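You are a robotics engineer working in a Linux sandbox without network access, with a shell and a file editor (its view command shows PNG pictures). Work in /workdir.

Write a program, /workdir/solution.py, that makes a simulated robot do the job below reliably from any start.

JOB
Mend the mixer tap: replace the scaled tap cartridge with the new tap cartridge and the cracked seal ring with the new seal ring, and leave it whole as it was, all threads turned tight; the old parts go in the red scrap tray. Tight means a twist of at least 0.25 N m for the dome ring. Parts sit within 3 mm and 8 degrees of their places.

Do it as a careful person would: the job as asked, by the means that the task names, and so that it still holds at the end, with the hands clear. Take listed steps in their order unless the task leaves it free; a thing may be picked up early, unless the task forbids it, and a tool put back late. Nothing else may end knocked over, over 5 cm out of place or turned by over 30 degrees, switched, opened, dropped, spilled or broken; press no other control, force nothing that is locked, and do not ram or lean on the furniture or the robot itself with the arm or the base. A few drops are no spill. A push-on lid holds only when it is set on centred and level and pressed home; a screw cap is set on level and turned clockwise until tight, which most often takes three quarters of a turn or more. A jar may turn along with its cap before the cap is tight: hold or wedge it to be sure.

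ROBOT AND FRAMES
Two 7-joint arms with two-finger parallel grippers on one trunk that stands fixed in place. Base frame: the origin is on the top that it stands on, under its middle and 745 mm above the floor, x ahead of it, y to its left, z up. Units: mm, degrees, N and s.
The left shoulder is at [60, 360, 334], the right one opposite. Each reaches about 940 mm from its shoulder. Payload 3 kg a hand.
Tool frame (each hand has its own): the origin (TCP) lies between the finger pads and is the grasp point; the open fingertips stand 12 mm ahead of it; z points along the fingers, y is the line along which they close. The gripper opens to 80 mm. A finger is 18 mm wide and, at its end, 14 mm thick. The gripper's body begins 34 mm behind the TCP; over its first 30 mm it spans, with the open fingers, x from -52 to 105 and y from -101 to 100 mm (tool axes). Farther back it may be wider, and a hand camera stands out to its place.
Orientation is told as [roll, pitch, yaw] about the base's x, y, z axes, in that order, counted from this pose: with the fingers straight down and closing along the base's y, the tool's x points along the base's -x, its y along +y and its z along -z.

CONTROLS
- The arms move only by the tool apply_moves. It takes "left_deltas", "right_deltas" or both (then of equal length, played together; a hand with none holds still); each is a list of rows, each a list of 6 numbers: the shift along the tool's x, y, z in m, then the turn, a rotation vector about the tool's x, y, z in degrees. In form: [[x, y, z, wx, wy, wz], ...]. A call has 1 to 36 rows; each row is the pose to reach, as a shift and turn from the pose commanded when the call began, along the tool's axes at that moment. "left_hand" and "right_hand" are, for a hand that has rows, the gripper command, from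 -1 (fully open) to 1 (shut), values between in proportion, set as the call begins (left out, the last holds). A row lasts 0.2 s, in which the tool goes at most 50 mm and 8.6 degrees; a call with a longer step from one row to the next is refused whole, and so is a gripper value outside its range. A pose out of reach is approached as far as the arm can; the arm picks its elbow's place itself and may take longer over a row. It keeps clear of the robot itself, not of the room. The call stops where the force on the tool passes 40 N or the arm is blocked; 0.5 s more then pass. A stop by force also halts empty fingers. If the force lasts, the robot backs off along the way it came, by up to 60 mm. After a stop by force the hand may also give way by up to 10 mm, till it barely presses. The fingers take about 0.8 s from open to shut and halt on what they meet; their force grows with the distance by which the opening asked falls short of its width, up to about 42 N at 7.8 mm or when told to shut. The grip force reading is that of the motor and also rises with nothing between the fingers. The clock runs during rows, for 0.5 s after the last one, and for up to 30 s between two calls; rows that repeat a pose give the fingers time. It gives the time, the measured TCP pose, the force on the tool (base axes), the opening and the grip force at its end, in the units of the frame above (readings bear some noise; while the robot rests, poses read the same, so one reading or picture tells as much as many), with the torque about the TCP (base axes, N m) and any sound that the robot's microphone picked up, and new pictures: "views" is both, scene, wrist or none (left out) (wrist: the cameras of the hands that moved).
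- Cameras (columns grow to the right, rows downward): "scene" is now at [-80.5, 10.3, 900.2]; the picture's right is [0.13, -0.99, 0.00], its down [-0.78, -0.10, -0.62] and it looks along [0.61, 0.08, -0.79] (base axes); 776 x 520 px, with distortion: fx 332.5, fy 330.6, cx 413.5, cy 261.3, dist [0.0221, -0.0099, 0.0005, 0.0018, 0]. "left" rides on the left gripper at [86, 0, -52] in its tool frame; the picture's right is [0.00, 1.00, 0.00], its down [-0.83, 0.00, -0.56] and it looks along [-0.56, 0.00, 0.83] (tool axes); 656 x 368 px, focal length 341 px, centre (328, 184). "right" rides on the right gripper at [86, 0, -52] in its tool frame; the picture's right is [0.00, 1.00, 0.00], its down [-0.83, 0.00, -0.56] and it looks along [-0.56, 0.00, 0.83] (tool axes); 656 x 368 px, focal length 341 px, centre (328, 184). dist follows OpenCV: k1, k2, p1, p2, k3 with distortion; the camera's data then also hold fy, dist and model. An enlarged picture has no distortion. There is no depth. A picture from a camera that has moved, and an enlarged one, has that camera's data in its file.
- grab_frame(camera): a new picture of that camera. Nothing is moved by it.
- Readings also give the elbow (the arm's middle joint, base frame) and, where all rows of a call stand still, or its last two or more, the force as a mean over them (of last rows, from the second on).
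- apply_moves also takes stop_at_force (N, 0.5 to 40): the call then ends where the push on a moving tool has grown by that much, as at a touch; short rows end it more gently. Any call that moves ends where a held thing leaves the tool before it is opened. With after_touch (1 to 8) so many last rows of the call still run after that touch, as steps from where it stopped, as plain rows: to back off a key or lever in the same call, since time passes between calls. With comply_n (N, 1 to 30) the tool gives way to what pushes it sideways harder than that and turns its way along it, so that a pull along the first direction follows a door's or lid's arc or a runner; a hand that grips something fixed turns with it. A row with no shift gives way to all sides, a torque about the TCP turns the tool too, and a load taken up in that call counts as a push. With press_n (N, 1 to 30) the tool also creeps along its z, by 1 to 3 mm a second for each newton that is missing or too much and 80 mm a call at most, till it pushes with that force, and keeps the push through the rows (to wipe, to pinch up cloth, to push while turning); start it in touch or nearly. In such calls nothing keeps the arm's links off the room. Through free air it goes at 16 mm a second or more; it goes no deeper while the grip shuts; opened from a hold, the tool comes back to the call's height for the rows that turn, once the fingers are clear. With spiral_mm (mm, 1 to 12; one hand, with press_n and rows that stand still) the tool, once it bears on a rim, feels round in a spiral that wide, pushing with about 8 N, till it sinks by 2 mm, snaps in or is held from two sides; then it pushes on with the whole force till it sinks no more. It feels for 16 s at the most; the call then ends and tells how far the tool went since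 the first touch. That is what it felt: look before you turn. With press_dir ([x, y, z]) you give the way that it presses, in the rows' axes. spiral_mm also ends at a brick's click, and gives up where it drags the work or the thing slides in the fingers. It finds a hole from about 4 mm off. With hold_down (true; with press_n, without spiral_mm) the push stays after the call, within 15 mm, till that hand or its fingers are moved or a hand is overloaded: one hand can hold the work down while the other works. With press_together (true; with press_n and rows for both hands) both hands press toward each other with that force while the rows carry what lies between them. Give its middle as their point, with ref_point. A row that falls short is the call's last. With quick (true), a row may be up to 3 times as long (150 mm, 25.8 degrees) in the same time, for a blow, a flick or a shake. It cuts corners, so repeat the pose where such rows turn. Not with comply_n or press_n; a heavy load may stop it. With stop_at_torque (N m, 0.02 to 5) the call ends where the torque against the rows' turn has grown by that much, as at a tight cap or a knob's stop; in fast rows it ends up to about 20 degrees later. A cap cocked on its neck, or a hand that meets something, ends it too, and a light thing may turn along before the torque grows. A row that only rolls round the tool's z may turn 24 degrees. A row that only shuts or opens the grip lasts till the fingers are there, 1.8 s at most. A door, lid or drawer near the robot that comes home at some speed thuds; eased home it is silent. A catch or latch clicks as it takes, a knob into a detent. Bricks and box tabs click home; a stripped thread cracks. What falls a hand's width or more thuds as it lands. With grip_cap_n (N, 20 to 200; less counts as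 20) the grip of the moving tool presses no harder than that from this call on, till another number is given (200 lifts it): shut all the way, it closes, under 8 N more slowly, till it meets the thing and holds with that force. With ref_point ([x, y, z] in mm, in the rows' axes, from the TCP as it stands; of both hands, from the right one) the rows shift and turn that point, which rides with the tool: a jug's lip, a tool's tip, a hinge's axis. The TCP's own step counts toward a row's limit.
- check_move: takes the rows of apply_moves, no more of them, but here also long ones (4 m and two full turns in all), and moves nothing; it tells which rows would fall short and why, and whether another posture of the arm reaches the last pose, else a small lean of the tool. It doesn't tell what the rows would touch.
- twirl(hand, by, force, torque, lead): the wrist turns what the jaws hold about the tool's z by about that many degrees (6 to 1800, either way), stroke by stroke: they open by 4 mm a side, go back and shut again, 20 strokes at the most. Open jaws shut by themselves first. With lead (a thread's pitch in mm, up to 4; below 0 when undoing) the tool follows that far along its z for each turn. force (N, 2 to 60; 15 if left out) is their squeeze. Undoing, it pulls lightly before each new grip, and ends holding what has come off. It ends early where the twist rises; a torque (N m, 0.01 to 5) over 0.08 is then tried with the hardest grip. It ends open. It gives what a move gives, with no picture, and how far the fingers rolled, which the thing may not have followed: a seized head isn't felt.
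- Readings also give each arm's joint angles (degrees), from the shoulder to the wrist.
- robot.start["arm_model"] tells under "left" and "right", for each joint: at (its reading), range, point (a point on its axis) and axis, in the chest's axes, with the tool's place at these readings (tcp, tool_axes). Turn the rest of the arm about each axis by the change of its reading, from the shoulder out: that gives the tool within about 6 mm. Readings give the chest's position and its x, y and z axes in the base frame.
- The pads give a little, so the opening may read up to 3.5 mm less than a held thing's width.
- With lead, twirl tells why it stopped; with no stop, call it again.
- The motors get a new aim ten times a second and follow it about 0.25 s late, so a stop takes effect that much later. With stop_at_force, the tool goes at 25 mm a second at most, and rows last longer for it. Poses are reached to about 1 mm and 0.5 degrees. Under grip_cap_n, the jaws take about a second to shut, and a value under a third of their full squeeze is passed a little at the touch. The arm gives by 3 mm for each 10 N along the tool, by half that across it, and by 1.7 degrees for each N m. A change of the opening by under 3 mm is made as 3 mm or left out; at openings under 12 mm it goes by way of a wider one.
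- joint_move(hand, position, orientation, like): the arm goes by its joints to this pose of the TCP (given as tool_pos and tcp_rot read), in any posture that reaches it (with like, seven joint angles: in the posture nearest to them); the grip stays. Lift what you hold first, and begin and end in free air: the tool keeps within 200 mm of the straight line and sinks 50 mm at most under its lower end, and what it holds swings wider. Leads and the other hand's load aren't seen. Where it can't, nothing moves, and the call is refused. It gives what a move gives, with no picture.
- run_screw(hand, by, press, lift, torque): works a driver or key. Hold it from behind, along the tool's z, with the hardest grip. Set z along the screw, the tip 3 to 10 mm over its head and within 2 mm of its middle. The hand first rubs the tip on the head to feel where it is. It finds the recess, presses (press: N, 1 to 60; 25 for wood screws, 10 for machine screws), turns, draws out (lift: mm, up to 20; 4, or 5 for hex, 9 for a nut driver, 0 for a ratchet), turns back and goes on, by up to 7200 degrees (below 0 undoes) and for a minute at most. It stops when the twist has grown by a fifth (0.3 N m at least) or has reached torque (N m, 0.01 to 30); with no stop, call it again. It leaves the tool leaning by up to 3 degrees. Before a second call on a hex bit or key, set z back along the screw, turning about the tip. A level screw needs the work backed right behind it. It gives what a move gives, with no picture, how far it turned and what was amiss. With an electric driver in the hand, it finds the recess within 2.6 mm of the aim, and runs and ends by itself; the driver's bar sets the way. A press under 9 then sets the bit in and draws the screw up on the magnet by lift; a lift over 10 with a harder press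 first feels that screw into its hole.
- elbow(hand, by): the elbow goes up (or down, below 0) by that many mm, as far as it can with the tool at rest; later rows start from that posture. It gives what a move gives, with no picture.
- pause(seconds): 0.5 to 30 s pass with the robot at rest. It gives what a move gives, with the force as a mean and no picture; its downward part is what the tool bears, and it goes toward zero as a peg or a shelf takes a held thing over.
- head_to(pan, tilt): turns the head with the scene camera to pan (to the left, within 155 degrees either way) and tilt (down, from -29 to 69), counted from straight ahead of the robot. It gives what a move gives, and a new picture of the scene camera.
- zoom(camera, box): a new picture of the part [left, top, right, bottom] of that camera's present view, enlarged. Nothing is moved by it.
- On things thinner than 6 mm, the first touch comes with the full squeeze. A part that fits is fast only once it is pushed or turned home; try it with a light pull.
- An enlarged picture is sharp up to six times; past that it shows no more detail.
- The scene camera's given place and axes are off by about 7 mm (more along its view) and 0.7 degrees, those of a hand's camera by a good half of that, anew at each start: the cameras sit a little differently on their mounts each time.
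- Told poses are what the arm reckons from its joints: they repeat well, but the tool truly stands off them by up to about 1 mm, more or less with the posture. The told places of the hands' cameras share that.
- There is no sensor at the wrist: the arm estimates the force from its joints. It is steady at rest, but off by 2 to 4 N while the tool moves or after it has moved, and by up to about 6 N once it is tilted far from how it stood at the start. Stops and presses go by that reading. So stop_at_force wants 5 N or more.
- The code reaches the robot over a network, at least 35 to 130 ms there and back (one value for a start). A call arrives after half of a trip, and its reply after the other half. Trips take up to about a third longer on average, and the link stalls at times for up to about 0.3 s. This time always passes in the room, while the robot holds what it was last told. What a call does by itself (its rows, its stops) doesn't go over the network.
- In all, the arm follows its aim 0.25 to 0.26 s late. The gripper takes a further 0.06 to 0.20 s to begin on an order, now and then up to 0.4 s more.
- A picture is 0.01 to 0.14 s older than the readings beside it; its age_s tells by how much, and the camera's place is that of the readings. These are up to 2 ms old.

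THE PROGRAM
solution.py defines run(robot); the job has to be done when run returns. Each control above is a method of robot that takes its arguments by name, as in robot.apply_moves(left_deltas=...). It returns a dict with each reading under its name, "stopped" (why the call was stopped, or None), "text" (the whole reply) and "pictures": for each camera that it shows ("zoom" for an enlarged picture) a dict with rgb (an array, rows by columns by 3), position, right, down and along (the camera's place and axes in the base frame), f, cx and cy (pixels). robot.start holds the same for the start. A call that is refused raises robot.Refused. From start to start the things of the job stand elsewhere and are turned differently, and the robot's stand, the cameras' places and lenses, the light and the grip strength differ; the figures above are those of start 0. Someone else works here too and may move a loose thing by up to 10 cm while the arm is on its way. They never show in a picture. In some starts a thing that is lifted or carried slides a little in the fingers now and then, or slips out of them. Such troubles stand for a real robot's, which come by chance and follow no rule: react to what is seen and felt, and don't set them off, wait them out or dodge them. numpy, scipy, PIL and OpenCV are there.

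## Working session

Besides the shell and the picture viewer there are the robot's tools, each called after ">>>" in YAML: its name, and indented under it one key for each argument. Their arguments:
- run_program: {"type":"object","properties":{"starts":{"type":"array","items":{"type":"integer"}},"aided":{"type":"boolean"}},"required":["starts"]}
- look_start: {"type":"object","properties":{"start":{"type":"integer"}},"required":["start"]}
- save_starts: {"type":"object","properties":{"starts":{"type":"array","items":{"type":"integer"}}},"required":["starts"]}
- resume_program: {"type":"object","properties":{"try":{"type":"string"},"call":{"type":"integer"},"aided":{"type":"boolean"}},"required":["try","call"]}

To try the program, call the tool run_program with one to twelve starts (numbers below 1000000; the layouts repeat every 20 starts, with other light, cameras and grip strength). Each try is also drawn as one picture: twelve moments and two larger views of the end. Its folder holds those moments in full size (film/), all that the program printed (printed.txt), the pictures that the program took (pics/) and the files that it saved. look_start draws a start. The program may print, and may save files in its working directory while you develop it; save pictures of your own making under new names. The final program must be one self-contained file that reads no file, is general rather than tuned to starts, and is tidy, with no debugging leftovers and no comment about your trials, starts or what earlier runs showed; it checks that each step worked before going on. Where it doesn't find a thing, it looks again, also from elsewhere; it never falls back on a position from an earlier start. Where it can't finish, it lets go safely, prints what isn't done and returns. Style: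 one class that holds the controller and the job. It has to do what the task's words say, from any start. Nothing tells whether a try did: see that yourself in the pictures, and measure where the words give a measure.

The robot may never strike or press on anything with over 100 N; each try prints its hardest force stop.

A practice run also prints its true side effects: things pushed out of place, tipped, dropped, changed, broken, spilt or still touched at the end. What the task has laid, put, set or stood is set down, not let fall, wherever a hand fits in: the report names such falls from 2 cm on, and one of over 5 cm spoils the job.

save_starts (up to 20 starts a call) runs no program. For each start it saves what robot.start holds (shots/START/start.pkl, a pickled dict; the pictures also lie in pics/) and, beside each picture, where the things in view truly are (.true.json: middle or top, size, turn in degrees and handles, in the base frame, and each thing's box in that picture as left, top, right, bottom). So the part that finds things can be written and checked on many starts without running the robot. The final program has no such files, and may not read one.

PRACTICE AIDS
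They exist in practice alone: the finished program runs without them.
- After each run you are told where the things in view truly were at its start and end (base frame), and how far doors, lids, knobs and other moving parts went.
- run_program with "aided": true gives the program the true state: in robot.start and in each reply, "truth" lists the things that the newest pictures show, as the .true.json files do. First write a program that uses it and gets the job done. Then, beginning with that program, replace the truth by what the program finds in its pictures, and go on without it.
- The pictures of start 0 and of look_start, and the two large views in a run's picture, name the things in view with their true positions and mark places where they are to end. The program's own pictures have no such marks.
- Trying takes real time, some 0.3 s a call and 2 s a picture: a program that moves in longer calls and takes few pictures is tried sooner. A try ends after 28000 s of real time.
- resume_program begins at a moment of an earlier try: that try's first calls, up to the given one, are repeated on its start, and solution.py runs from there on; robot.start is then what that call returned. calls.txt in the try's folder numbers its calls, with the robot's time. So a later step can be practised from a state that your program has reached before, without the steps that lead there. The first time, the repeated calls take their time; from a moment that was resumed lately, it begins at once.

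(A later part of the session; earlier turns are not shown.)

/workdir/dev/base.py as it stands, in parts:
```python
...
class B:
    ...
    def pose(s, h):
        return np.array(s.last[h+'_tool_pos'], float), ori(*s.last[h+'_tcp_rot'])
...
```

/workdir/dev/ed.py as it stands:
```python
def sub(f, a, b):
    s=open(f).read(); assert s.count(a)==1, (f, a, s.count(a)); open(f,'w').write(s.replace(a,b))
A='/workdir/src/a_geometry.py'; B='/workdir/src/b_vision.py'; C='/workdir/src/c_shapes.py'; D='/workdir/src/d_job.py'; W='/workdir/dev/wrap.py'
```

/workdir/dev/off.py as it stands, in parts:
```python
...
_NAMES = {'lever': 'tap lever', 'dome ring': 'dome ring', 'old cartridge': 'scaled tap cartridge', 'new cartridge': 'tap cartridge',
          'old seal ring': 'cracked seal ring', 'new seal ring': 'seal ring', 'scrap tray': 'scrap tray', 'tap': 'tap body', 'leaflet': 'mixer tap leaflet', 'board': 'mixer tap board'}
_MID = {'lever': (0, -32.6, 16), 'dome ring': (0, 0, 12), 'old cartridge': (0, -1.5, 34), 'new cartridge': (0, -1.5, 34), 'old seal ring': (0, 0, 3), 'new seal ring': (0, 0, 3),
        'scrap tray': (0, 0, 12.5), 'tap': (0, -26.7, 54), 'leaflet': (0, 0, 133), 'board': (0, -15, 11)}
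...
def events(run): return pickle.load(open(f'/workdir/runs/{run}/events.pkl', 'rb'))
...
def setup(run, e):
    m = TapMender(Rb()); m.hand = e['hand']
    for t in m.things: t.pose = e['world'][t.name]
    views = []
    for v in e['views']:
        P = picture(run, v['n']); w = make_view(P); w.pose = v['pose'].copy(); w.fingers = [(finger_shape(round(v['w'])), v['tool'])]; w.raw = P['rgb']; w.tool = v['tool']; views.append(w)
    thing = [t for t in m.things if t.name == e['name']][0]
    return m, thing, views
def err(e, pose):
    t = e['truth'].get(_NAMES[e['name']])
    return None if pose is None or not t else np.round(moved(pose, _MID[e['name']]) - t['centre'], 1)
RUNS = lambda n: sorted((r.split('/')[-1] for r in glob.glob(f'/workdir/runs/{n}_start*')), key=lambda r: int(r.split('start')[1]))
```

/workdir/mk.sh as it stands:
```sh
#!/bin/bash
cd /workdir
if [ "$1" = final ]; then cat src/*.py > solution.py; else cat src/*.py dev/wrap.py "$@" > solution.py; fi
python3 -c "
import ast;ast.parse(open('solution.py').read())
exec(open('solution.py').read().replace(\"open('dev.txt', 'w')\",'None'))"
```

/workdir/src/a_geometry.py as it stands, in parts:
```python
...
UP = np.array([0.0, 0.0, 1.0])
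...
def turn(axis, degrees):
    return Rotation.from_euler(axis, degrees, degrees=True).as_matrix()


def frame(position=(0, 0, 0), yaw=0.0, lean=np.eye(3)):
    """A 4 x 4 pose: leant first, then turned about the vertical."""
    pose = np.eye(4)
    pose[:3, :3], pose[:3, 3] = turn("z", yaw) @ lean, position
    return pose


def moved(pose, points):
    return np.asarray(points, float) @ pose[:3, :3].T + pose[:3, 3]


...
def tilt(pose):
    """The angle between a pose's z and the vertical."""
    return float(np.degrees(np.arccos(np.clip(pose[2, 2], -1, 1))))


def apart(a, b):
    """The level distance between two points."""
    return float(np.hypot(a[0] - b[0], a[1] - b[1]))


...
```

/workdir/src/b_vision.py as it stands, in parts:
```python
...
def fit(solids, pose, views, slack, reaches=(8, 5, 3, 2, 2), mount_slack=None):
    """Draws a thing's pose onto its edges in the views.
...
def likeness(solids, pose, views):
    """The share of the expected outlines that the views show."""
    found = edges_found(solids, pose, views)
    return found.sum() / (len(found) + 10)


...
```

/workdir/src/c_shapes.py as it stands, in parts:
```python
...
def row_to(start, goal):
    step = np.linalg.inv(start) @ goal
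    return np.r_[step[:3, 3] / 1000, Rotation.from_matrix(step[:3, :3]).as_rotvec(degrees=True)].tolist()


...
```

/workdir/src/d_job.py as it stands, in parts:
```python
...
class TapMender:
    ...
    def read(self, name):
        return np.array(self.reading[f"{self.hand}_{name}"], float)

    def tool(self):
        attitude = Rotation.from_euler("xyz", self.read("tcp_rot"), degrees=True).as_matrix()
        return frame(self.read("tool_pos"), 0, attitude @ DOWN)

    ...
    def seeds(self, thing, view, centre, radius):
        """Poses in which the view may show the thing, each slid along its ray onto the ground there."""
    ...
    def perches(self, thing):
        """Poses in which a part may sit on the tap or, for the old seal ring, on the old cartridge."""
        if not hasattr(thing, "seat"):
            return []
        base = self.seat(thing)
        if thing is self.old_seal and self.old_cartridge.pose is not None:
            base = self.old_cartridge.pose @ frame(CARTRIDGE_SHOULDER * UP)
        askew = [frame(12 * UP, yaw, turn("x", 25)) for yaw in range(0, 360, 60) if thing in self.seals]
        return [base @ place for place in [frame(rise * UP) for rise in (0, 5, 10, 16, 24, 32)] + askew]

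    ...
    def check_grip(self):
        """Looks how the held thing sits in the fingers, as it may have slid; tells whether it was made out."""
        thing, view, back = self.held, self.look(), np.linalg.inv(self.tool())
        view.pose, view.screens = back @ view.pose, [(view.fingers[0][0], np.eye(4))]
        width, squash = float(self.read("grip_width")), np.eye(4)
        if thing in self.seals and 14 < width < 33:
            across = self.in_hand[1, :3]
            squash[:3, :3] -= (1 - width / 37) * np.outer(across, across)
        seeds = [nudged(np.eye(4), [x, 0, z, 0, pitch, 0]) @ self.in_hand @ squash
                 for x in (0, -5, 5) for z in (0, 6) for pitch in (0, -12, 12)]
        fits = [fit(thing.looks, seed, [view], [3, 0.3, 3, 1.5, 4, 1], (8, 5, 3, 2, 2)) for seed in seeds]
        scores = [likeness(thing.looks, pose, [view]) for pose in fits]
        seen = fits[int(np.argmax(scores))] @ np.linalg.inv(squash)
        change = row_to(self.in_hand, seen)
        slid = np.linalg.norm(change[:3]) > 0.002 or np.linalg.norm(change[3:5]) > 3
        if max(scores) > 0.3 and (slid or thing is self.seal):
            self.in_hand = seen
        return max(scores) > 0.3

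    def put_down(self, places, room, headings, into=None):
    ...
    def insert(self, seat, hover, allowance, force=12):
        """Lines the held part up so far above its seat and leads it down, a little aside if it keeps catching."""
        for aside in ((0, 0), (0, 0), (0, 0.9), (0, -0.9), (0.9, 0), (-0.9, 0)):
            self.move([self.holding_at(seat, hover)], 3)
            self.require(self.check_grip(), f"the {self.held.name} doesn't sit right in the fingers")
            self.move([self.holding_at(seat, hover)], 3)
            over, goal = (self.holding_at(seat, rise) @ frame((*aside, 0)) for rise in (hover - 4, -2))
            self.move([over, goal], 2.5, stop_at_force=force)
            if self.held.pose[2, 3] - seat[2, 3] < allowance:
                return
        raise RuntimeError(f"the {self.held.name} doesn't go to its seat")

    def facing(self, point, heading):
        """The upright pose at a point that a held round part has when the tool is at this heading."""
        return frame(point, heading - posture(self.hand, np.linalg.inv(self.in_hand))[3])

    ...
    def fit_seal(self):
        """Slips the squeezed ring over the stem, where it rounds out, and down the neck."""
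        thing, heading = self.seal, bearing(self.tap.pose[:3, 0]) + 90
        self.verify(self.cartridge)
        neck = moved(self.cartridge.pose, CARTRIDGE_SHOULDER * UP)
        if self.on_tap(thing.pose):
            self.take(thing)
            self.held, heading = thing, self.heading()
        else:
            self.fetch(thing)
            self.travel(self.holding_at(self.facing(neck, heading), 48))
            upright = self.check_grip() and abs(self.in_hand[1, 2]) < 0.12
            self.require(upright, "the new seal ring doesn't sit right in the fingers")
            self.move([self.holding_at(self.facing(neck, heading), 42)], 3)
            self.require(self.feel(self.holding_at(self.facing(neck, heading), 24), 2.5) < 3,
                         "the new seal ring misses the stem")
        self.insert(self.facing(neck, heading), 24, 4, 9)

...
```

```bash
cd /workdir; awk '/# refit new cartridge/{f=1} /# refit new seal/{f=0} f' runs/042_start6/dev.txt | grep -v 'picture\|choose' | cut -c1-200 | sed -n '3,60p' | grep -v "r n1 d\|^    1[45]"; grep calibrate runs/042_start*/dev.txt | cut -c1-160
```

```text
  refit_tap [0.1s] p [432.3, 22.0, 0.0] yaw 45.1 tilt 0.0 | err [1.2, 0.1, -0.0] true yaw 45.0 tilt 0 like 0.57
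  spot [1.3s] new cartridge: p [383.4, 111.5, 12.0] yaw -174.0 tilt 0.0 | err [1.3, 0.0, 0.0] true yaw -174.0 tilt 0 like [0.79, 0.82, 0.8] tint 0.09
# pick_up new cartridge (call 152 t246.4)
  confirm [0.0s] new cartridge p [383.6, 111.3, 12.0] yaw -174.1 tilt 0.0 | err [1.4, -0.2, 0.0] true yaw -174.0 tilt 0 like 0.69
    161 t267.0 r n24 d[39.2, 93.9, -84.2, 0.2, 0.1, 141.0]  -> [432.5, 22.1, 175.4] [-0.1, -0.3, 45.2] F [-0.4, -0.4, -1.9] T -0.01 w 8.3 g 41.7  
# insert (call 161 t267.0)
    162 t268.1 r n3 d[-0.1, 0.0, 6.0, -0.0, 0.1, 0.0]  -> [432.3, 22.3, 168.9] [-0.1, -0.3, 45.1] F [0.0, -0.8, -2.0] T 0.12 w 8.3 g 41.9  
  check_grip [0.2s] new cartridge: True diff [0.0, 0.0, 0.0] rot [0.0, 0.0, 0.0] like 0.50 p [432.3, 22.1, 105.5] yaw 45.1 tilt 0.3 | err [0.2, -1.0, 0.5] true yaw 45.0 tilt 0
    165 t271.8 r n20 d[-0.0, -0.0, 43.9, -0.0, 0.1, 0.0] {'stop_at_force': 12} -> [432.2, 21.8, 157.2] [0.0, 0.2, 44.8] F [-0.3, -1.2, -0.7] T 0.1 w 8.3 g 41.0  STOP stopped in row 10 (right hand): th
    166 t273.3 r n5 d[-0.6, 0.0, -12.2, 0.0, -0.2, -0.3]  -> [432.5, 22.6, 169.2] [0.1, 0.2, 45.3] F [0.0, -1.1, -1.5] T -0.08 w 8.3 g 42.3  
  check_grip [0.2s] new cartridge: True diff [0.0, 0.0, 0.0] rot [0.0, 0.0, 0.0] like 0.38 p [431.9, 22.2, 105.8] yaw 45.3 tilt 0.2 | err [0.1, -0.8, -0.2] true yaw 45.0 tilt 1
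    169 t276.8 r n20 d[0.0, -0.1, 43.9, -0.0, -0.1, 0.1] {'stop_at_force': 12} -> [432.8, 22.2, 158.4] [-0.1, -0.2, 44.9] F [-1.4, -1.5, -0.4] T 0.16 w 8.3 g 41.9  STOP stopped in row 9 (right hand): 
    170 t278.1 r n4 d[0.0, 0.2, -11.0, -0.1, 0.2, -0.2]  -> [432.8, 22.0, 169.2] [-0.1, -0.2, 44.9] F [-0.3, -1.9, -1.1] T -0.05 w 8.3 g 42.2  
  check_grip [0.2s] new cartridge: True diff [0.0, 0.0, 0.0] rot [0.0, 0.0, 0.0] like 0.49 p [432.7, 21.8, 105.8] yaw 44.9 tilt 0.2 | err [-0.4, -1.3, -0.2] true yaw 45.0 tilt 0
    173 t281.5 r n20 d[0.0, 1.0, 43.9, -0.0, 0.1, -0.1] {'stop_at_force': 12} -> [432.5, 22.6, 158.3] [0.3, 0.1, 45.4] F [-0.1, -1.7, 0.4] T 0.15 w 8.3 g 41.8  STOP stopped in row 9 (right hand): the 
    174 t282.9 r n4 d[0.1, -0.3, -11.1, 0.3, -0.1, 0.3]  -> [431.7, 22.7, 169.7] [-0.1, 0.1, 45.0] F [-0.2, -0.6, -1.8] T -0.05 w 8.3 g 42.4  
  check_grip [0.2s] new cartridge: True diff [0.0, 0.0, 0.0] rot [0.0, 0.0, 0.0] like 0.50 p [431.4, 22.2, 106.3] yaw 45.0 tilt 0.1 | err [-0.6, -0.8, 0.3] true yaw 45.0 tilt 1
    177 t286.2 r n20 d[-0.1, -1.2, 44.1, -0.0, -0.0, -0.0] {'stop_at_force': 12} -> [433.1, 22.5, 158.6] [-0.1, 0.1, 45.0] F [-0.5, -1.2, 0.0] T 0.1 w 8.3 g 42.0  STOP stopped in row 9 (right hand): t
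    178 t287.6 r n4 d[0.5, 0.2, -10.8, -0.1, -0.1, -0.1]  -> [432.7, 21.4, 169.4] [-0.1, 0.1, 45.0] F [-0.3, -1.0, -1.4] T -0.01 w 8.3 g 42.3  
  check_grip [0.2s] new cartridge: True diff [0.0, 0.0, 0.0] rot [0.0, 0.0, 0.0] like 0.49 p [432.4, 20.9, 106.0] yaw 45.0 tilt 0.1 | err [-0.6, -1.1, 0.0] true yaw 45.0 tilt 1
    181 t293.2 r n20 d[0.7, 0.2, 44.0, -0.0, -0.0, -0.0] {'stop_at_force': 12} -> [432.2, 21.5, 127.6] [0.2, -0.2, 45.1] F [-3.4, -2.2, 5.5] T 0.12 w 8.3 g 41.9  
    184 t296.4 r n5 d[-0.9, 0.1, -59.5, 0.0, 0.2, -15.6]  -> [432.4, 22.3, 187.4] [-0.2, -0.3, 60.8] F [-0.2, 0.1, -0.2] T -0.1 w 21.3 g 0.1  
    187 t300.6 r n12 d[0.2, -0.1, 0.2, -0.2, 0.0, -90.0]  -> [432.3, 22.1, 186.6] [0.3, 0.0, 151.1] F [-0.4, -1.0, 0.0] T 0.06 w 80.1 g 0.0  
  refit_tap [0.1s] p [432.4, 22.0, 0.0] yaw 45.5 tilt 0.0 | err [1.5, 0.2, -0.0] true yaw 45.0 tilt 0 like 0.56
  spot [0.1s] new cartridge: p [432.4, 22.4, 64.3] yaw 44.7 tilt 0.0 | err [0.5, 0.3, 0.3] true yaw 45.0 tilt 0 like [0.72, 0.73] tint -0.03
runs/042_start1/dev.txt:  calibrate [0.9s] p [501.7, 21.3, 0.0] yaw 44.8 tilt 0.0 | err [-0.5, 0.3, 0.0] true yaw 45.0 tilt 0 like 0.71 mount [-3.9, 3.3, 0.4]
runs/042_start1/dev.txt:  calibrate [1.3s] p [501.1, 21.2, 0.0] yaw 44.9 tilt 0.0 | err [-0.1, 0.3, 0.0] true yaw 45.0 tilt 0 like 0.50 mount [-1.7, 2.8, 2.1]
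runs/042_start3/dev.txt:  calibrate [0.8s] p [501.3, 20.8, 0.0] yaw 45.1 tilt 0.0 | err [-0.8, -0.1, -0.0] true yaw 45.0 tilt 0 like 0.60 mount [-0.9, -0.4, 0.5
runs/042_start3/dev.txt:  calibrate [1.4s] p [501.2, 20.5, 0.0] yaw 45.1 tilt 0.0 | err [0.1, -0.3, -0.0] true yaw 45.0 tilt 0 like 0.70 mount [1.5, 1.0, 1.8]
runs/042_start4/dev.txt:  calibrate [0.8s] p [430.7, 21.7, 0.0] yaw 44.9 tilt 0.0 | err [-0.5, 0.8, -0.0] true yaw 45.0 tilt 0 like 0.64 mount [1.8, 1.2, 1.3]
runs/042_start5/dev.txt:  calibrate [0.9s] p [502.4, 21.4, 0.0] yaw 45.1 tilt 0.0 | err [0.3, 0.5, -0.0] true yaw 45.0 tilt 0 like 0.66 mount [4.0, -4.1, 2.2]
runs/042_start5/dev.txt:  calibrate [1.5s] p [501.7, 21.4, 0.0] yaw 45.3 tilt 0.0 | err [0.6, -0.4, -0.0] true yaw 45.0 tilt 0 like 0.63 mount [-2.4, -0.9, -4.6
runs/042_start6/dev.txt:  calibrate [0.9s] p [432.3, 21.3, 0.0] yaw 45.0 tilt 0.0 | err [1.2, 0.4, -0.0] true yaw 45.0 tilt 0 like 0.64 mount [-3.8, 2.5, -8.4]
```

```bash
cd /workdir/dev; cat > t5.py <<'E'
exec(open('off.py').read())
import os
for run in RUNS('037')+RUNS('041')+RUNS('042'):
  for e in events(run):
    if e['kind']!='grip' or 'seal' in e['name']: continue
    m,thing,(v,)=setup(run,e); v.screens=[(v.fingers[0][0],np.eye(4))]
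    t=e['truth'][_NAMES[e['name']]]; tool=e['views'][0]['tool']
    if apart(tool[:3,3],e['world']['tap'][:3,3])>10: continue
    if run.startswith('037'): 
        if apart(v.pose[:3,3],[0,0])>200: v.pose=np.linalg.inv(tool)@v.pose
    tap=moved(e['world']['tap'],_MID['tap'])-e['truth']['tap body']['centre']
    d=moved(np.linalg.inv(tool),t['centre']+tap*[1,1,0])-moved(e['pose'],_MID[e['name']])
    out=''
    for slack in ([3,.3,3,1.5,4,1],[1,.3,.1,.1,.1,.5],[1,.3,.1,.5,2,.5]):
        p=fit(thing.looks,e['pose'],[v],slack,(8,5,3,2,2))
        c=moved(p,_MID[e['name']])-moved(e['pose'],_MID[e['name']])
        r=Rotation.from_matrix(p[:3,:3]@e['pose'][:3,:3].T).as_rotvec(degrees=True)
        out+=' | %4.1f %4.1f %4.1f p%4.1f L%.2f'%(*c,r[1],likeness(thing.looks,p,[v]))
    print(run[1:3],run[9:],e['name'][:5],'%4.1f %4.1f %4.1f'%tuple(d),t['tilt'],out)
E
python3 t5.py
```

```text
37 0 new c -0.5  0.1  0.2 0  | -0.5  0.5 -0.6 p-0.9 L0.75 | -0.9  0.5 -0.0 p 0.0 L0.81 | -0.9  0.5 -0.0 p 0.7 L0.73
37 1 new c -0.2 -0.6  0.5 0  |  0.3  0.1 -0.5 p-0.9 L0.77 | -0.0  0.1 -0.0 p 0.0 L0.79 | -0.0  0.1  0.0 p-0.3 L0.80
37 2 new c -0.5  0.4  7.2 0  | -0.1  0.1  2.6 p 1.8 L0.49 | -0.2  0.2 -0.0 p 0.0 L0.42 | -0.4  0.2 -0.0 p 0.4 L0.41
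37 2 new c -0.1 -0.1  0.9 0  |  0.3 -0.1 -0.1 p-0.6 L0.84 |  0.3 -0.1  0.0 p-0.0 L0.79 |  0.2 -0.1  0.0 p-0.4 L0.85
37 2 dome  -0.1 -0.7  1.0 0  |  0.1 -0.1  0.2 p-0.0 L0.61 |  0.3 -0.2  0.0 p-0.0 L0.59 |  0.2 -0.1  0.0 p-0.4 L0.60
37 2 lever -1.1  0.2  2.1 2  | -0.3 -0.1  1.0 p-0.4 L0.69 |  0.9 -0.0  0.0 p-0.0 L0.57 |  0.6 -0.1  0.5 p-0.8 L0.59
37 4 new c -0.1  0.6  0.1 1  |  0.1  0.3 -0.7 p-1.0 L0.76 | -0.4  0.2 -0.0 p 0.0 L0.74 | -0.4  0.2  0.0 p-0.2 L0.72
37 5 new c -0.5 -0.1 -0.0 1  | -0.4  0.5  0.0 p-0.7 L0.62 | -0.3  0.4  0.0 p-0.0 L0.66 | -0.3  0.5 -0.0 p-0.3 L0.65
41 0 new c -0.2  1.4 -0.3 0  | -0.1  0.7 -1.1 p-1.8 L0.41 | -0.8  0.6 -0.0 p 0.0 L0.39 | -0.7  0.6 -0.0 p 0.9 L0.40
41 0 dome  -0.8  0.5 -0.5 0  | -0.5 -0.1 -0.1 p-0.2 L0.62 | -0.5 -0.1 -0.0 p 0.0 L0.62 | -0.4 -0.1 -0.0 p 0.3 L0.61
41 0 lever  0.1 -0.0  0.2 0  | -0.6 -0.3 -0.1 p 0.5 L0.60 | -0.4 -0.3 -0.0 p 0.0 L0.58 | -0.3 -0.3 -0.2 p 0.3 L0.58
42 1 new c  0.2 -0.8  0.0 1  |  0.2 -0.1 -0.1 p-1.1 L0.78 |  0.2 -0.1  0.0 p-0.0 L0.71 |  0.2 -0.1  0.0 p-0.6 L0.77
42 1 dome   0.9  0.2  0.2 0  |  0.3 -0.0 -0.1 p 0.1 L0.61 |  0.1  0.0 -0.0 p 0.0 L0.62 |  0.2  0.0 -0.0 p 0.1 L0.62
42 1 lever -0.1 -1.0  3.6 5  |  0.7 -0.2  2.7 p-2.8 L0.70 |  0.2  0.0  0.0 p-0.0 L0.27 |  1.7 -0.2  2.0 p-3.5 L0.47
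42 3 new c  0.8  0.7 -0.2 0  |  1.4  0.3  0.1 p-0.8 L0.70 |  1.4  0.3  0.0 p-0.0 L0.74 |  1.3  0.3  0.0 p-1.0 L0.70
42 3 dome  -0.8  0.9 -0.3 0  | -0.0  0.3 -0.4 p 0.3 L0.40 | -0.5  0.1 -0.0 p 0.0 L0.26 | -0.5  0.1 -0.0 p 0.5 L0.27
42 3 lever  0.0  0.6 -0.4 1  |  0.4  0.0 -1.0 p-0.4 L0.53 | -0.8  0.1 -0.0 p 0.0 L0.37 | -0.7 -0.0 -0.3 p 0.5 L0.48
42 4 new c -0.6  0.3 -0.2 1  |  0.2  0.1 -0.4 p-1.0 L0.77 | -0.0  0.1 -0.0 p-0.0 L0.67 | -0.0  0.0  0.0 p-0.4 L0.71
42 4 dome   1.1 -1.9  0.2 0  |  0.6 -0.4  0.0 p 0.0 L0.53 |  0.5 -0.3  0.0 p-0.0 L0.46 |  0.4 -0.3  0.0 p-0.3 L0.47
42 4 dome   1.0 -1.8 -0.0 1  | -0.4 -0.4  0.6 p 0.6 L0.45 |  0.2 -0.1  0.0 p-0.0 L0.25 |  0.1 -0.2  0.0 p-0.3 L0.30
42 4 lever -0.4 -1.2  1.0 0  | -0.3 -0.6 -0.0 p 0.3 L0.61 | -0.2 -0.4 -0.0 p 0.0 L0.50 |  0.0 -0.5 -0.4 p 0.6 L0.57
42 5 new c -0.9  0.0  5.1 0  | -0.3  0.2  4.7 p-0.7 L0.80 | -0.2  0.1 -0.0 p 0.0 L0.44 | -0.5  0.1 -0.0 p 0.5 L0.46
42 5 dome   0.9  0.3  0.5 0  |  1.2 -0.3  0.1 p-0.0 L0.49 |  1.0 -0.0  0.0 p-0.0 L0.29 |  0.8 -0.1  0.0 p-1.1 L0.33
42 5 lever  0.4 -0.2 -0.3 0  |  0.4 -0.1 -0.8 p 0.7 L0.60 |  0.0 -0.0 -0.0 p-0.0 L0.38 |  0.4 -0.1 -0.5 p 0.9 L0.51
42 6 new c -1.5  0.1  0.6 0  | -1.1  0.1 -0.2 p-0.5 L0.80 | -1.1  0.0 -0.0 p 0.0 L0.75 | -1.0  0.1 -0.0 p 0.6 L0.73
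42 6 new c -1.4 -0.1 -0.2 1  | -1.2  0.2 -0.5 p-0.5 L0.81 | -1.4  0.2 -0.0 p 0.0 L0.78 | -1.3  0.2 -0.0 p 1.2 L0.73
42 6 new c -2.2 -0.1 -0.1 0  | -0.7  0.2 -0.4 p-0.4 L0.80 | -0.9  0.2 -0.0 p 0.0 L0.79 | -0.9  0.2 -0.0 p 0.7 L0.75
42 6 new c -1.9 -0.7  0.3 1  | -1.1  0.1 -0.3 p-0.4 L0.81 | -1.1  0.1 -0.0 p 0.0 L0.78 | -1.1  0.1 -0.0 p 0.7 L0.75
42 6 new c -2.1 -0.4  0.0 1  | -1.0  0.1 -0.5 p-0.3 L0.80 | -1.2  0.1 -0.0 p 0.0 L0.78 | -1.2  0.2 -0.0 p 1.0 L0.74
42 6 dome   0.9  0.1 -0.2 0  |  0.8 -0.2 -0.5 p-0.3 L0.53 |  0.2 -0.1  0.0 p 0.0 L0.50 |  0.3 -0.1  0.0 p 0.3 L0.50
42 6 lever  0.3 -0.4  0.4 0  |  0.4 -0.2 -0.4 p 1.6 L0.54 |  0.4 -0.2  0.0 p-0.0 L0.39 |  0.7 -0.1 -0.6 p 1.1 L0.42
42 6 lever  0.3 -0.4  0.0 0  |  0.4  0.1 -0.5 p 1.5 L0.62 |  0.4  0.0  0.0 p 0.0 L0.55 |  0.7  0.1 -0.7 p 1.2 L0.58
42 6 lever  0.5  0.4 -0.4 1  |  0.0 -0.0 -0.7 p 1.4 L0.53 | -0.4 -0.2  0.0 p 0.0 L0.51 | -0.1 -0.0 -0.7 p 1.2 L0.52
```

```bash
cd /workdir/dev; python3 - <<'E'
from ed import *
sub(D, '''        fits = [fit(thing.looks, seed, [view], [3, 0.3, 3, 1.5, 4, 1], (8, 5, 3, 2, 2)) for seed in seeds]
        scores = [likeness(thing.looks, pose, [view]) for pose in fits]
        seen = fits[int(np.argmax(scores))] @ np.linalg.inv(squash)
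        change = row_to(self.in_hand, seen)
        slid = np.linalg.norm(change[:3]) > 0.002 or np.linalg.norm(change[3:5]) > 3
        if max(scores) > 0.3 and (slid or thing is self.seal):
            self.in_hand = seen
        return max(scores) > 0.3
''', '''        fits = [fit(thing.looks, seeds[0], [view], [1, 0.3, 0.3, 0.5, 1, 1], (6, 4, 3, 2))]
        fits += [fit(thing.looks, seed, [view], [3, 0.3, 3, 1.5, 4, 1], (8, 5, 3, 2, 2)) for seed in seeds]
        scores = [likeness(thing.looks, pose, [view]) - 0.02 * np.linalg.norm((pose - seeds[0])[:3, 3]) for pose in fits]
        if max(scores[1:]) < scores[0] + 0.08:
            scores = scores[:1]
        if max(scores) > 0.3:
            self.in_hand = fits[int(np.argmax(scores))] @ np.linalg.inv(squash)
        return max(scores) > 0.3
''')
E
cat > t6.py <<'E'
exec(open('off.py').read())
import sys
for run in RUNS('041')+RUNS('042'):
  last=None
  for e in events(run):
    if e['kind']!='grip':
        last=None; continue
    m,thing,(v,)=setup(run,e)
    t=e['truth'][_NAMES[e['name']]]; w=e['views'][0]['w']; tool=e['views'][0]['tool']
    v.pose=tool@v.pose
    start=last if last is not None else e['pose']
    m.held=thing; m.in_hand=start; m.look=lambda:v; m.tool=lambda:tool; m.reading={m.hand+'_grip_width':w}; 
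    ok=m.check_grip(); p=tool@m.in_hand; last=m.in_hand
    tap=moved(e['world']['tap'],_MID['tap'])-e['truth']['tap body']['centre']
    d=err(e,p)-tap*[1,1,0]
    if not ok or np.abs(d).max()>1.3 or abs(tilt(p)-t['tilt'])>2.5:
      print(run,e['views'][0]['n'],e['name'],w,ok,'err',np.round(d,1),'tilt %.1f'%tilt(p),t['tilt'], 'like %.2f'%likeness(thing.looks,m.in_hand,[v]))
    else: print('.',end='')
E
python3 t6.py
```

```text
........042_start1 31 lever 44.0 True err [-1.3 -0.7  1.3] tilt 1.8 0 like 0.69
...........042_start3 31 lever 44.2 True err [-0.4 -1.6  1.2] tilt 1.0 0 like 0.53
.042_start3 126 old cartridge 8.4 True err [-0.6  0.8  0. ] tilt 3.0 0 like 0.40
...042_start3 230 new seal ring 36.1 True err [-1.   1.7 -0.5] tilt 14.6 12 like 0.57
042_start3 234 new seal ring 36.1 True err [-0.4  1.3 -0.3] tilt 14.6 13 like 0.56
.042_start3 242 new seal ring 36.1 True err [0.3 1.3 0.1] tilt 11.3 10 like 0.61
042_start3 246 new seal ring 36.1 True err [-0.1  1.5  0.1] tilt 11.1 11 like 0.50
042_start3 273 new seal ring 36.7 True err [-1.7  0.  -1.8] tilt 0.3 1 like 0.39
042_start3 277 new seal ring 36.7 True err [-1.4  0.8 -1.7] tilt 1.6 1 like 0.37
042_start3 281 new seal ring 36.7 True err [-0.9  0.7 -1.9] tilt 3.4 1 like 0.39
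042_start3 285 new seal ring 36.7 True err [-0.4  0.6 -1.5] tilt 3.2 2 like 0.40
042_start3 289 new seal ring 36.7 True err [-0.9  0.9 -1.4] tilt 2.0 2 like 0.39
....042_start3 331 new seal ring 35.8 True err [-0.1  1.5 -0.6] tilt 11.4 10 like 0.55
.042_start3 339 new seal ring 35.8 True err [ 0.2  1.4 -0.3] tilt 11.1 9 like 0.51
042_start3 343 new seal ring 35.8 True err [-0.   1.4 -0.5] tilt 11.4 10 like 0.55
042_start3 369 new seal ring 18.2 True err [-0.3  1.7 -0.1] tilt 0.2 1 like 0.14
.042_start3 377 new seal ring 35.8 True err [-0.4  1.5  0.2] tilt 10.1 9 like 0.48
..............042_start4 209 new seal ring 36.7 True err [-0.  -1.3  0.7] tilt 11.6 11 like 0.64
042_start4 235 dome ring 48.9 True err [ 0.2 -1.7  0.2] tilt 0.5 0 like 0.49
042_start4 239 dome ring 48.9 True err [-0.1 -1.4 -0.1] tilt 0.4 1 like 0.56
.............042_start6 31 lever 43.9 True err [-0.4 -1.   1.8] tilt 2.2 1 like 0.61
.........042_start6 232 new seal ring 35.6 True err [-1.6 -0.2  0.3] tilt 1.3 2 like 0.68
....
```

```bash
cd /workdir; awk '$1>=262 && $1<=296 && /^    /' runs/042_start3/dev.txt | grep -v 'picture\|n1 d' | cut -c1-175;  awk '/# fit_seal \(call 261/{f=1} f' runs/042_start3/dev.txt | grep -m1 choose
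```

```text
    264 t415.9 r n12 d[0.1, -0.0, 0.2, -0.1, 0.1, 90.0]  -> [500.9, 20.2, 185.9] [0.2, 0.1, 55.3] F [0.1, 0.2, -1.8] T 0.03 w 80.1 g 0.1  
    266 check every row is in reach
    268 t422.7 r n23 d[5.1, 1.8, 32.6, 46.5, 9.7, -157.9]  -> [496.7, 16.4, 152.6] [2.7, 32.9, -139.2] F [2.5, -1.7, -1.0] T 0.27 w 50.1 g 0.1  
    270 t424.9 r n8 d[-21.0, -1.5, 31.4, 0.0, 0.0, 0.1] {'stop_at_force': 12} -> [496.3, 16.2, 115.4] [2.7, 32.9, -139.3] F [0.7, -0.7, -0.4] T 0.07 w 50.1 g 0.1  
    272 t428.3 r n5 d[12.5, 0.9, -7.0, 2.2, -33.0, -0.0]  -> [501.3, 19.8, 128.5] [-0.2, -0.2, -140.3] F [2.5, -0.4, -1.7] T 0.03 w 36.7 g 32.8  
    275 t431.2 r n12 d[-0.8, -0.0, 26.2, 0.0, 0.1, -0.0] {'stop_at_force': 9} -> [501.0, 20.0, 119.3] [0.0, 1.8, -140.3] F [2.1, -1.2, -1.4] T -0.02 w 36.7 g 33.2  STOP stoppe
    276 t432.4 r n3 d[0.2, 0.2, -7.9, 0.0, -0.1, -0.1]  -> [501.0, 19.3, 127.6] [0.0, 1.8, -140.3] F [1.6, -0.5, -2.0] T -0.1 w 36.7 g 33.0  
    279 t435.2 r n12 d[-1.8, -0.1, 26.2, -0.1, 0.0, 0.1] {'stop_at_force': 9} -> [501.1, 19.8, 119.1] [0.0, 3.7, -140.3] F [1.5, 0.5, 0.4] T 0.02 w 36.7 g 32.8  STOP stopped i
    280 t436.4 r n3 d[0.3, -0.1, -8.1, -0.2, 0.0, -0.1]  -> [501.0, 20.0, 127.4] [0.0, 3.7, -140.3] F [2.1, -1.3, -2.4] T -0.03 w 36.7 g 32.7  
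    282 t437.5 r n2 d[-2.7, -0.0, 1.9, -0.2, -0.1, -0.0]  -> [498.8, 17.9, 125.4] [0.7, 3.9, -140.3] F [1.6, 0.0, -0.8] T 0.04 w 36.7 g 32.9  
    283 t439.3 r n12 d[-1.6, 0.6, 26.0, 0.1, -0.1, -0.0] {'stop_at_force': 9} -> [499.3, 17.9, 119.5] [0.3, 3.8, -140.1] F [1.3, -0.3, 1.5] T -0.03 w 36.7 g 32.6  STOP stopped
    284 t440.3 r n2 d[0.2, -0.4, -5.7, -0.0, -0.2, 0.1]  -> [499.3, 17.8, 125.8] [0.8, 3.5, -140.1] F [1.3, -0.2, -2.2] T -0.16 w 36.7 g 32.5  
    287 t444.2 r n12 d[-1.0, -0.8, 26.0, -0.1, 0.0, 0.0] {'stop_at_force': 9} -> [499.1, 19.4, 108.5] [0.1, 2.4, -140.1] F [1.8, -0.4, 0.3] T 0.03 w 36.7 g 33.0  STOP stopped 
    288 t446.2 r n7 d[1.1, 0.8, -18.4, -0.2, 0.0, 0.1]  -> [500.3, 19.5, 126.9] [0.5, 2.2, -140.1] F [0.6, -0.4, -1.5] T 0.02 w 36.7 g 32.6  
    291 t449.1 r n12 d[-0.1, -0.2, 25.8, 0.1, 0.1, 0.0] {'stop_at_force': 9} -> [501.8, 20.1, 120.0] [0.3, 2.3, -140.4] F [-0.1, -0.5, -1.4] T 0.01 w 36.7 g 32.5  STOP stopped
    292 t450.3 r n3 d[-1.1, -0.4, -7.1, 0.0, 0.1, -0.2]  -> [500.1, 19.2, 127.1] [0.3, 2.3, -140.4] F [1.1, -0.9, -1.4] T -0.06 w 36.7 g 32.4  
    295 t454.0 r n12 d[-2.1, -0.2, 26.0, -0.0, -0.1, 0.1] {'stop_at_force': 9} -> [499.6, 19.3, 108.7] [0.3, 3.4, -139.9] F [1.9, -2.1, 2.0] T 0.07 w 36.7 g 33.0  STOP stopped
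    296 t456.8 r n11 d[1.2, 0.1, -20.0, 0.0, 0.0, -0.0]  -> [499.2, 19.7, 128.5] [0.4, 3.4, -140.4] F [2.5, 0.6, 0.2] T -0.07 w 36.7 g 32.8  
  choose [0.0s] [496.6, 16.6, 115.4, 219.7, 2.1, 33.0]
```

```bash
cd /workdir; awk '/# take_off dome/{f=1} /# refit new cartridge/{f=0} f' runs/042_start1/dev.txt | grep  'HEARD\|STOP\|^#\|!!\|spot\|choose\|confirm' | grep -v 'tray:' | cut -c1-200
```

```text
# take_off dome ring (call 39 t68.9)
  spot [0.1s] dome ring: p [501.3, 21.2, 85.8] yaw 44.5 tilt 0.0 | err [-0.7, 0.2, -0.2] true yaw 45.0 tilt 0 like [0.69, 0.72]
# pick_up dome ring (call 43 t74.1)
  choose [0.1s] [501.3, 21.2, 100.3, -30.5, 0.0, 0.0]
  confirm [0.0s] dome ring p [501.2, 20.9, 85.8] yaw 44.5 tilt 0.0 | err [-0.8, -0.1, -0.2] true yaw 45.0 tilt 0 like 0.68
# put_down (call 81 t140.0)
  choose [0.0s] [360.3, -6.5, 26.6, 150.0, 0.0, 0.0]
    82 t142.9 r n15 d[-139.2, -35.9, 20.1, 0.1, 0.0, 55.8]  -> [360.8, -7.5, 159.9] [-0.2, 0.0, 150.1] F [2.2, -2.2, -0.5] T -0.02 w 26.7 g 0.0 HEARD thud STOP stopped in row 12 (right hand): the held
  !! put_down: the dome ring slipped out of the fingers
  !! take_off: the dome ring slipped out of the fingers
# free_hand (call 82 t142.9)
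# scrap old cartridge (call 84 t145.2)
  spot [0.1s] old cartridge: p [501.2, 21.1, 63.8] yaw 44.2 tilt 0.0 | err [0.3, 0.0, -0.2] true yaw 45.0 tilt 0 like [0.64, 0.66] tint 0.00
# pick_up old cartridge (call 93 t157.8)
  choose [0.0s] [501.2, 21.1, 127.3, 134.2, 0.0, 0.0]
  confirm [0.0s] old cartridge p [501.3, 21.2, 63.8] yaw 44.2 tilt 0.0 | err [0.3, 0.1, -0.2] true yaw 45.0 tilt 0 like 0.59
# put_down scrap tray (call 100 t166.5)
  choose [0.0s] [645.2, 63.1, 79.6, 134.8, 0.0, 0.0]
    101 t167.8 r n14 d[70.7, -132.4, 33.6, -0.0, 0.1, -0.6]  -> [519.7, 25.7, 179.5] [0.3, -0.2, 134.2] F [0.8, -1.2, 0.5] T -0.03 w 0.0 g 26.7  STOP stopped in row 4 (right hand): the held thing left
  !! put_down: the old cartridge slipped out of the fingers
  !! scrap: the old cartridge slipped out of the fingers
# free_hand (call 101 t167.8)
# scrap old cartridge (call 103 t169.7)
  spot [2.8s] old cartridge: p [501.3, 25.8, 62.8] yaw 44.4 tilt 0.0 | err [3.3, 6.8, -21.2] true yaw 43.0 tilt 9 like [0.33, 0.36] tint -0.11
  spot [3.4s] old cartridge: p [505.2, 20.3, 64.6] yaw 43.1 tilt 5.6 | err [4.5, 3.2, -19.4] true yaw 43.0 tilt 9 like [0.32, 0.36] tint -0.15
# pick_up old cartridge (call 116 t188.8)
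  choose [0.0s] [500.1, 24.0, 127.8, 133.1, -1.0, 5.5]
  confirm [0.0s] old cartridge p [505.3, 20.3, 64.6] yaw 43.1 tilt 5.6 | err [4.6, 3.2, -19.4] true yaw 43.0 tilt 8 like 0.30
    120 t198.2 r n8 d[-3.5, 0.5, 34.9, 0.0, 0.1, 0.1] {'stop_at_force': 12} -> [501.0, 24.5, 155.9] [-1.1, 5.6, 133.2] F [1.5, -1.1, 0.5] T 0.05 w 21.6 g 0.0  STOP stopped in row 5 (right hand): the f
  !! pick_up: the fingers met something at the old cartridge
  !! scrap: the fingers met something at the old cartridge
# free_hand (call 120 t198.2)
# scrap old cartridge (call 121 t199.1)
  spot [0.5s] old cartridge: p [500.8, 20.7, 63.9] yaw 45.5 tilt 0.0 | err [-0.1, 0.6, -0.1] true yaw 46.0 tilt 0 like [0.57, 0.52] tint -0.07
# pick_up old cartridge (call 130 t210.5)
  choose [0.0s] [500.8, 20.7, 127.4, 135.5, 0.0, 0.0]
  confirm [0.0s] old cartridge p [501.2, 20.8, 63.9] yaw 45.5 tilt 0.0 | err [0.2, 0.8, -0.1] true yaw 46.0 tilt 0 like 0.50
# put_down scrap tray (call 137 t219.8)
  choose [0.0s] [645.4, 62.8, 79.6, 134.8, 0.0, 0.0]
  confirm [0.0s] scrap tray p [673.5, 89.9, 11.9] yaw 44.8 tilt 0.0 | err [-0.5, -0.1, -0.6] true yaw 45.0 tilt 0 like 0.79
  spot [0.1s] old cartridge: p [645.7, 62.6, 16.0] yaw 44.3 tilt 0.0 | err [-0.2, 0.5, -0.0] true yaw 45.0 tilt 0 like [0.63, 0.61] tint -0.21
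# scrap old seal ring (call 148 t233.7)
  spot [0.1s] old seal ring: p [645.5, 62.3, 47.9] yaw 44.8 tilt 0.0 | err [-0.5, 0.3, -0.1] true yaw 44.0 tilt 0 like [0.62, 0.61] tint -0.09
# pick_up old seal ring (call 156 t242.4)
  choose [0.1s] [645.5, 62.3, 55.9, 119.8, 0.0, 0.0]
  confirm [0.0s] old seal ring p [645.4, 62.4, 47.9] yaw 44.8 tilt 0.0 | err [-0.6, 0.4, -0.1] true yaw 44.0 tilt 0 like 0.66
# put_down scrap tray (call 163 t256.1)
  choose [0.3s] [701.1, 117.4, 29.8, 224.8, 0.0, 0.0]
  confirm [0.0s] scrap tray p [673.3, 89.9, 12.3] yaw 44.8 tilt 0.0 | err [-0.7, -0.1, -0.2] true yaw 45.0 tilt 0 like 0.59
  spot [0.1s] old seal ring: p [701.2, 117.5, 15.7] yaw 149.9 tilt 0.0 | err [0.2, -0.5, -0.3] true yaw 148.0 tilt 0 like [0.69, 0.7] tint -0.09
```

```bash
cd /workdir/dev; python3 - <<'E'
from ed import *
sub(D, "for aside in ((0, 0), (0, 0), (0, 0.9), (0, -0.9), (0.9, 0), (-0.9, 0)):", "for aside in ((0, 0), (0, 0), (1, 0), (-1, 0), (0, 1), (0, -1), (2, 0), (-2, 0)):")
sub(D, "self.insert(self.facing(neck, heading), 24, 4, 9)", "self.insert(self.facing(neck, heading), 24, 7, 9)")
sub(D, '''        askew = [frame(12 * UP, yaw, turn("x", 25)) for yaw in range(0, 360, 60) if thing in self.seals]
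''', '''        rise, lean = (12, 25) if thing in self.seals else (22, 10)
        askew = [frame(rise * UP, yaw, turn("x", lean)) @ frame(yaw=-yaw) for yaw in range(0, 360, 60)]
''')
E
cd ..; ./mk.sh
```

```text
(no output)
```

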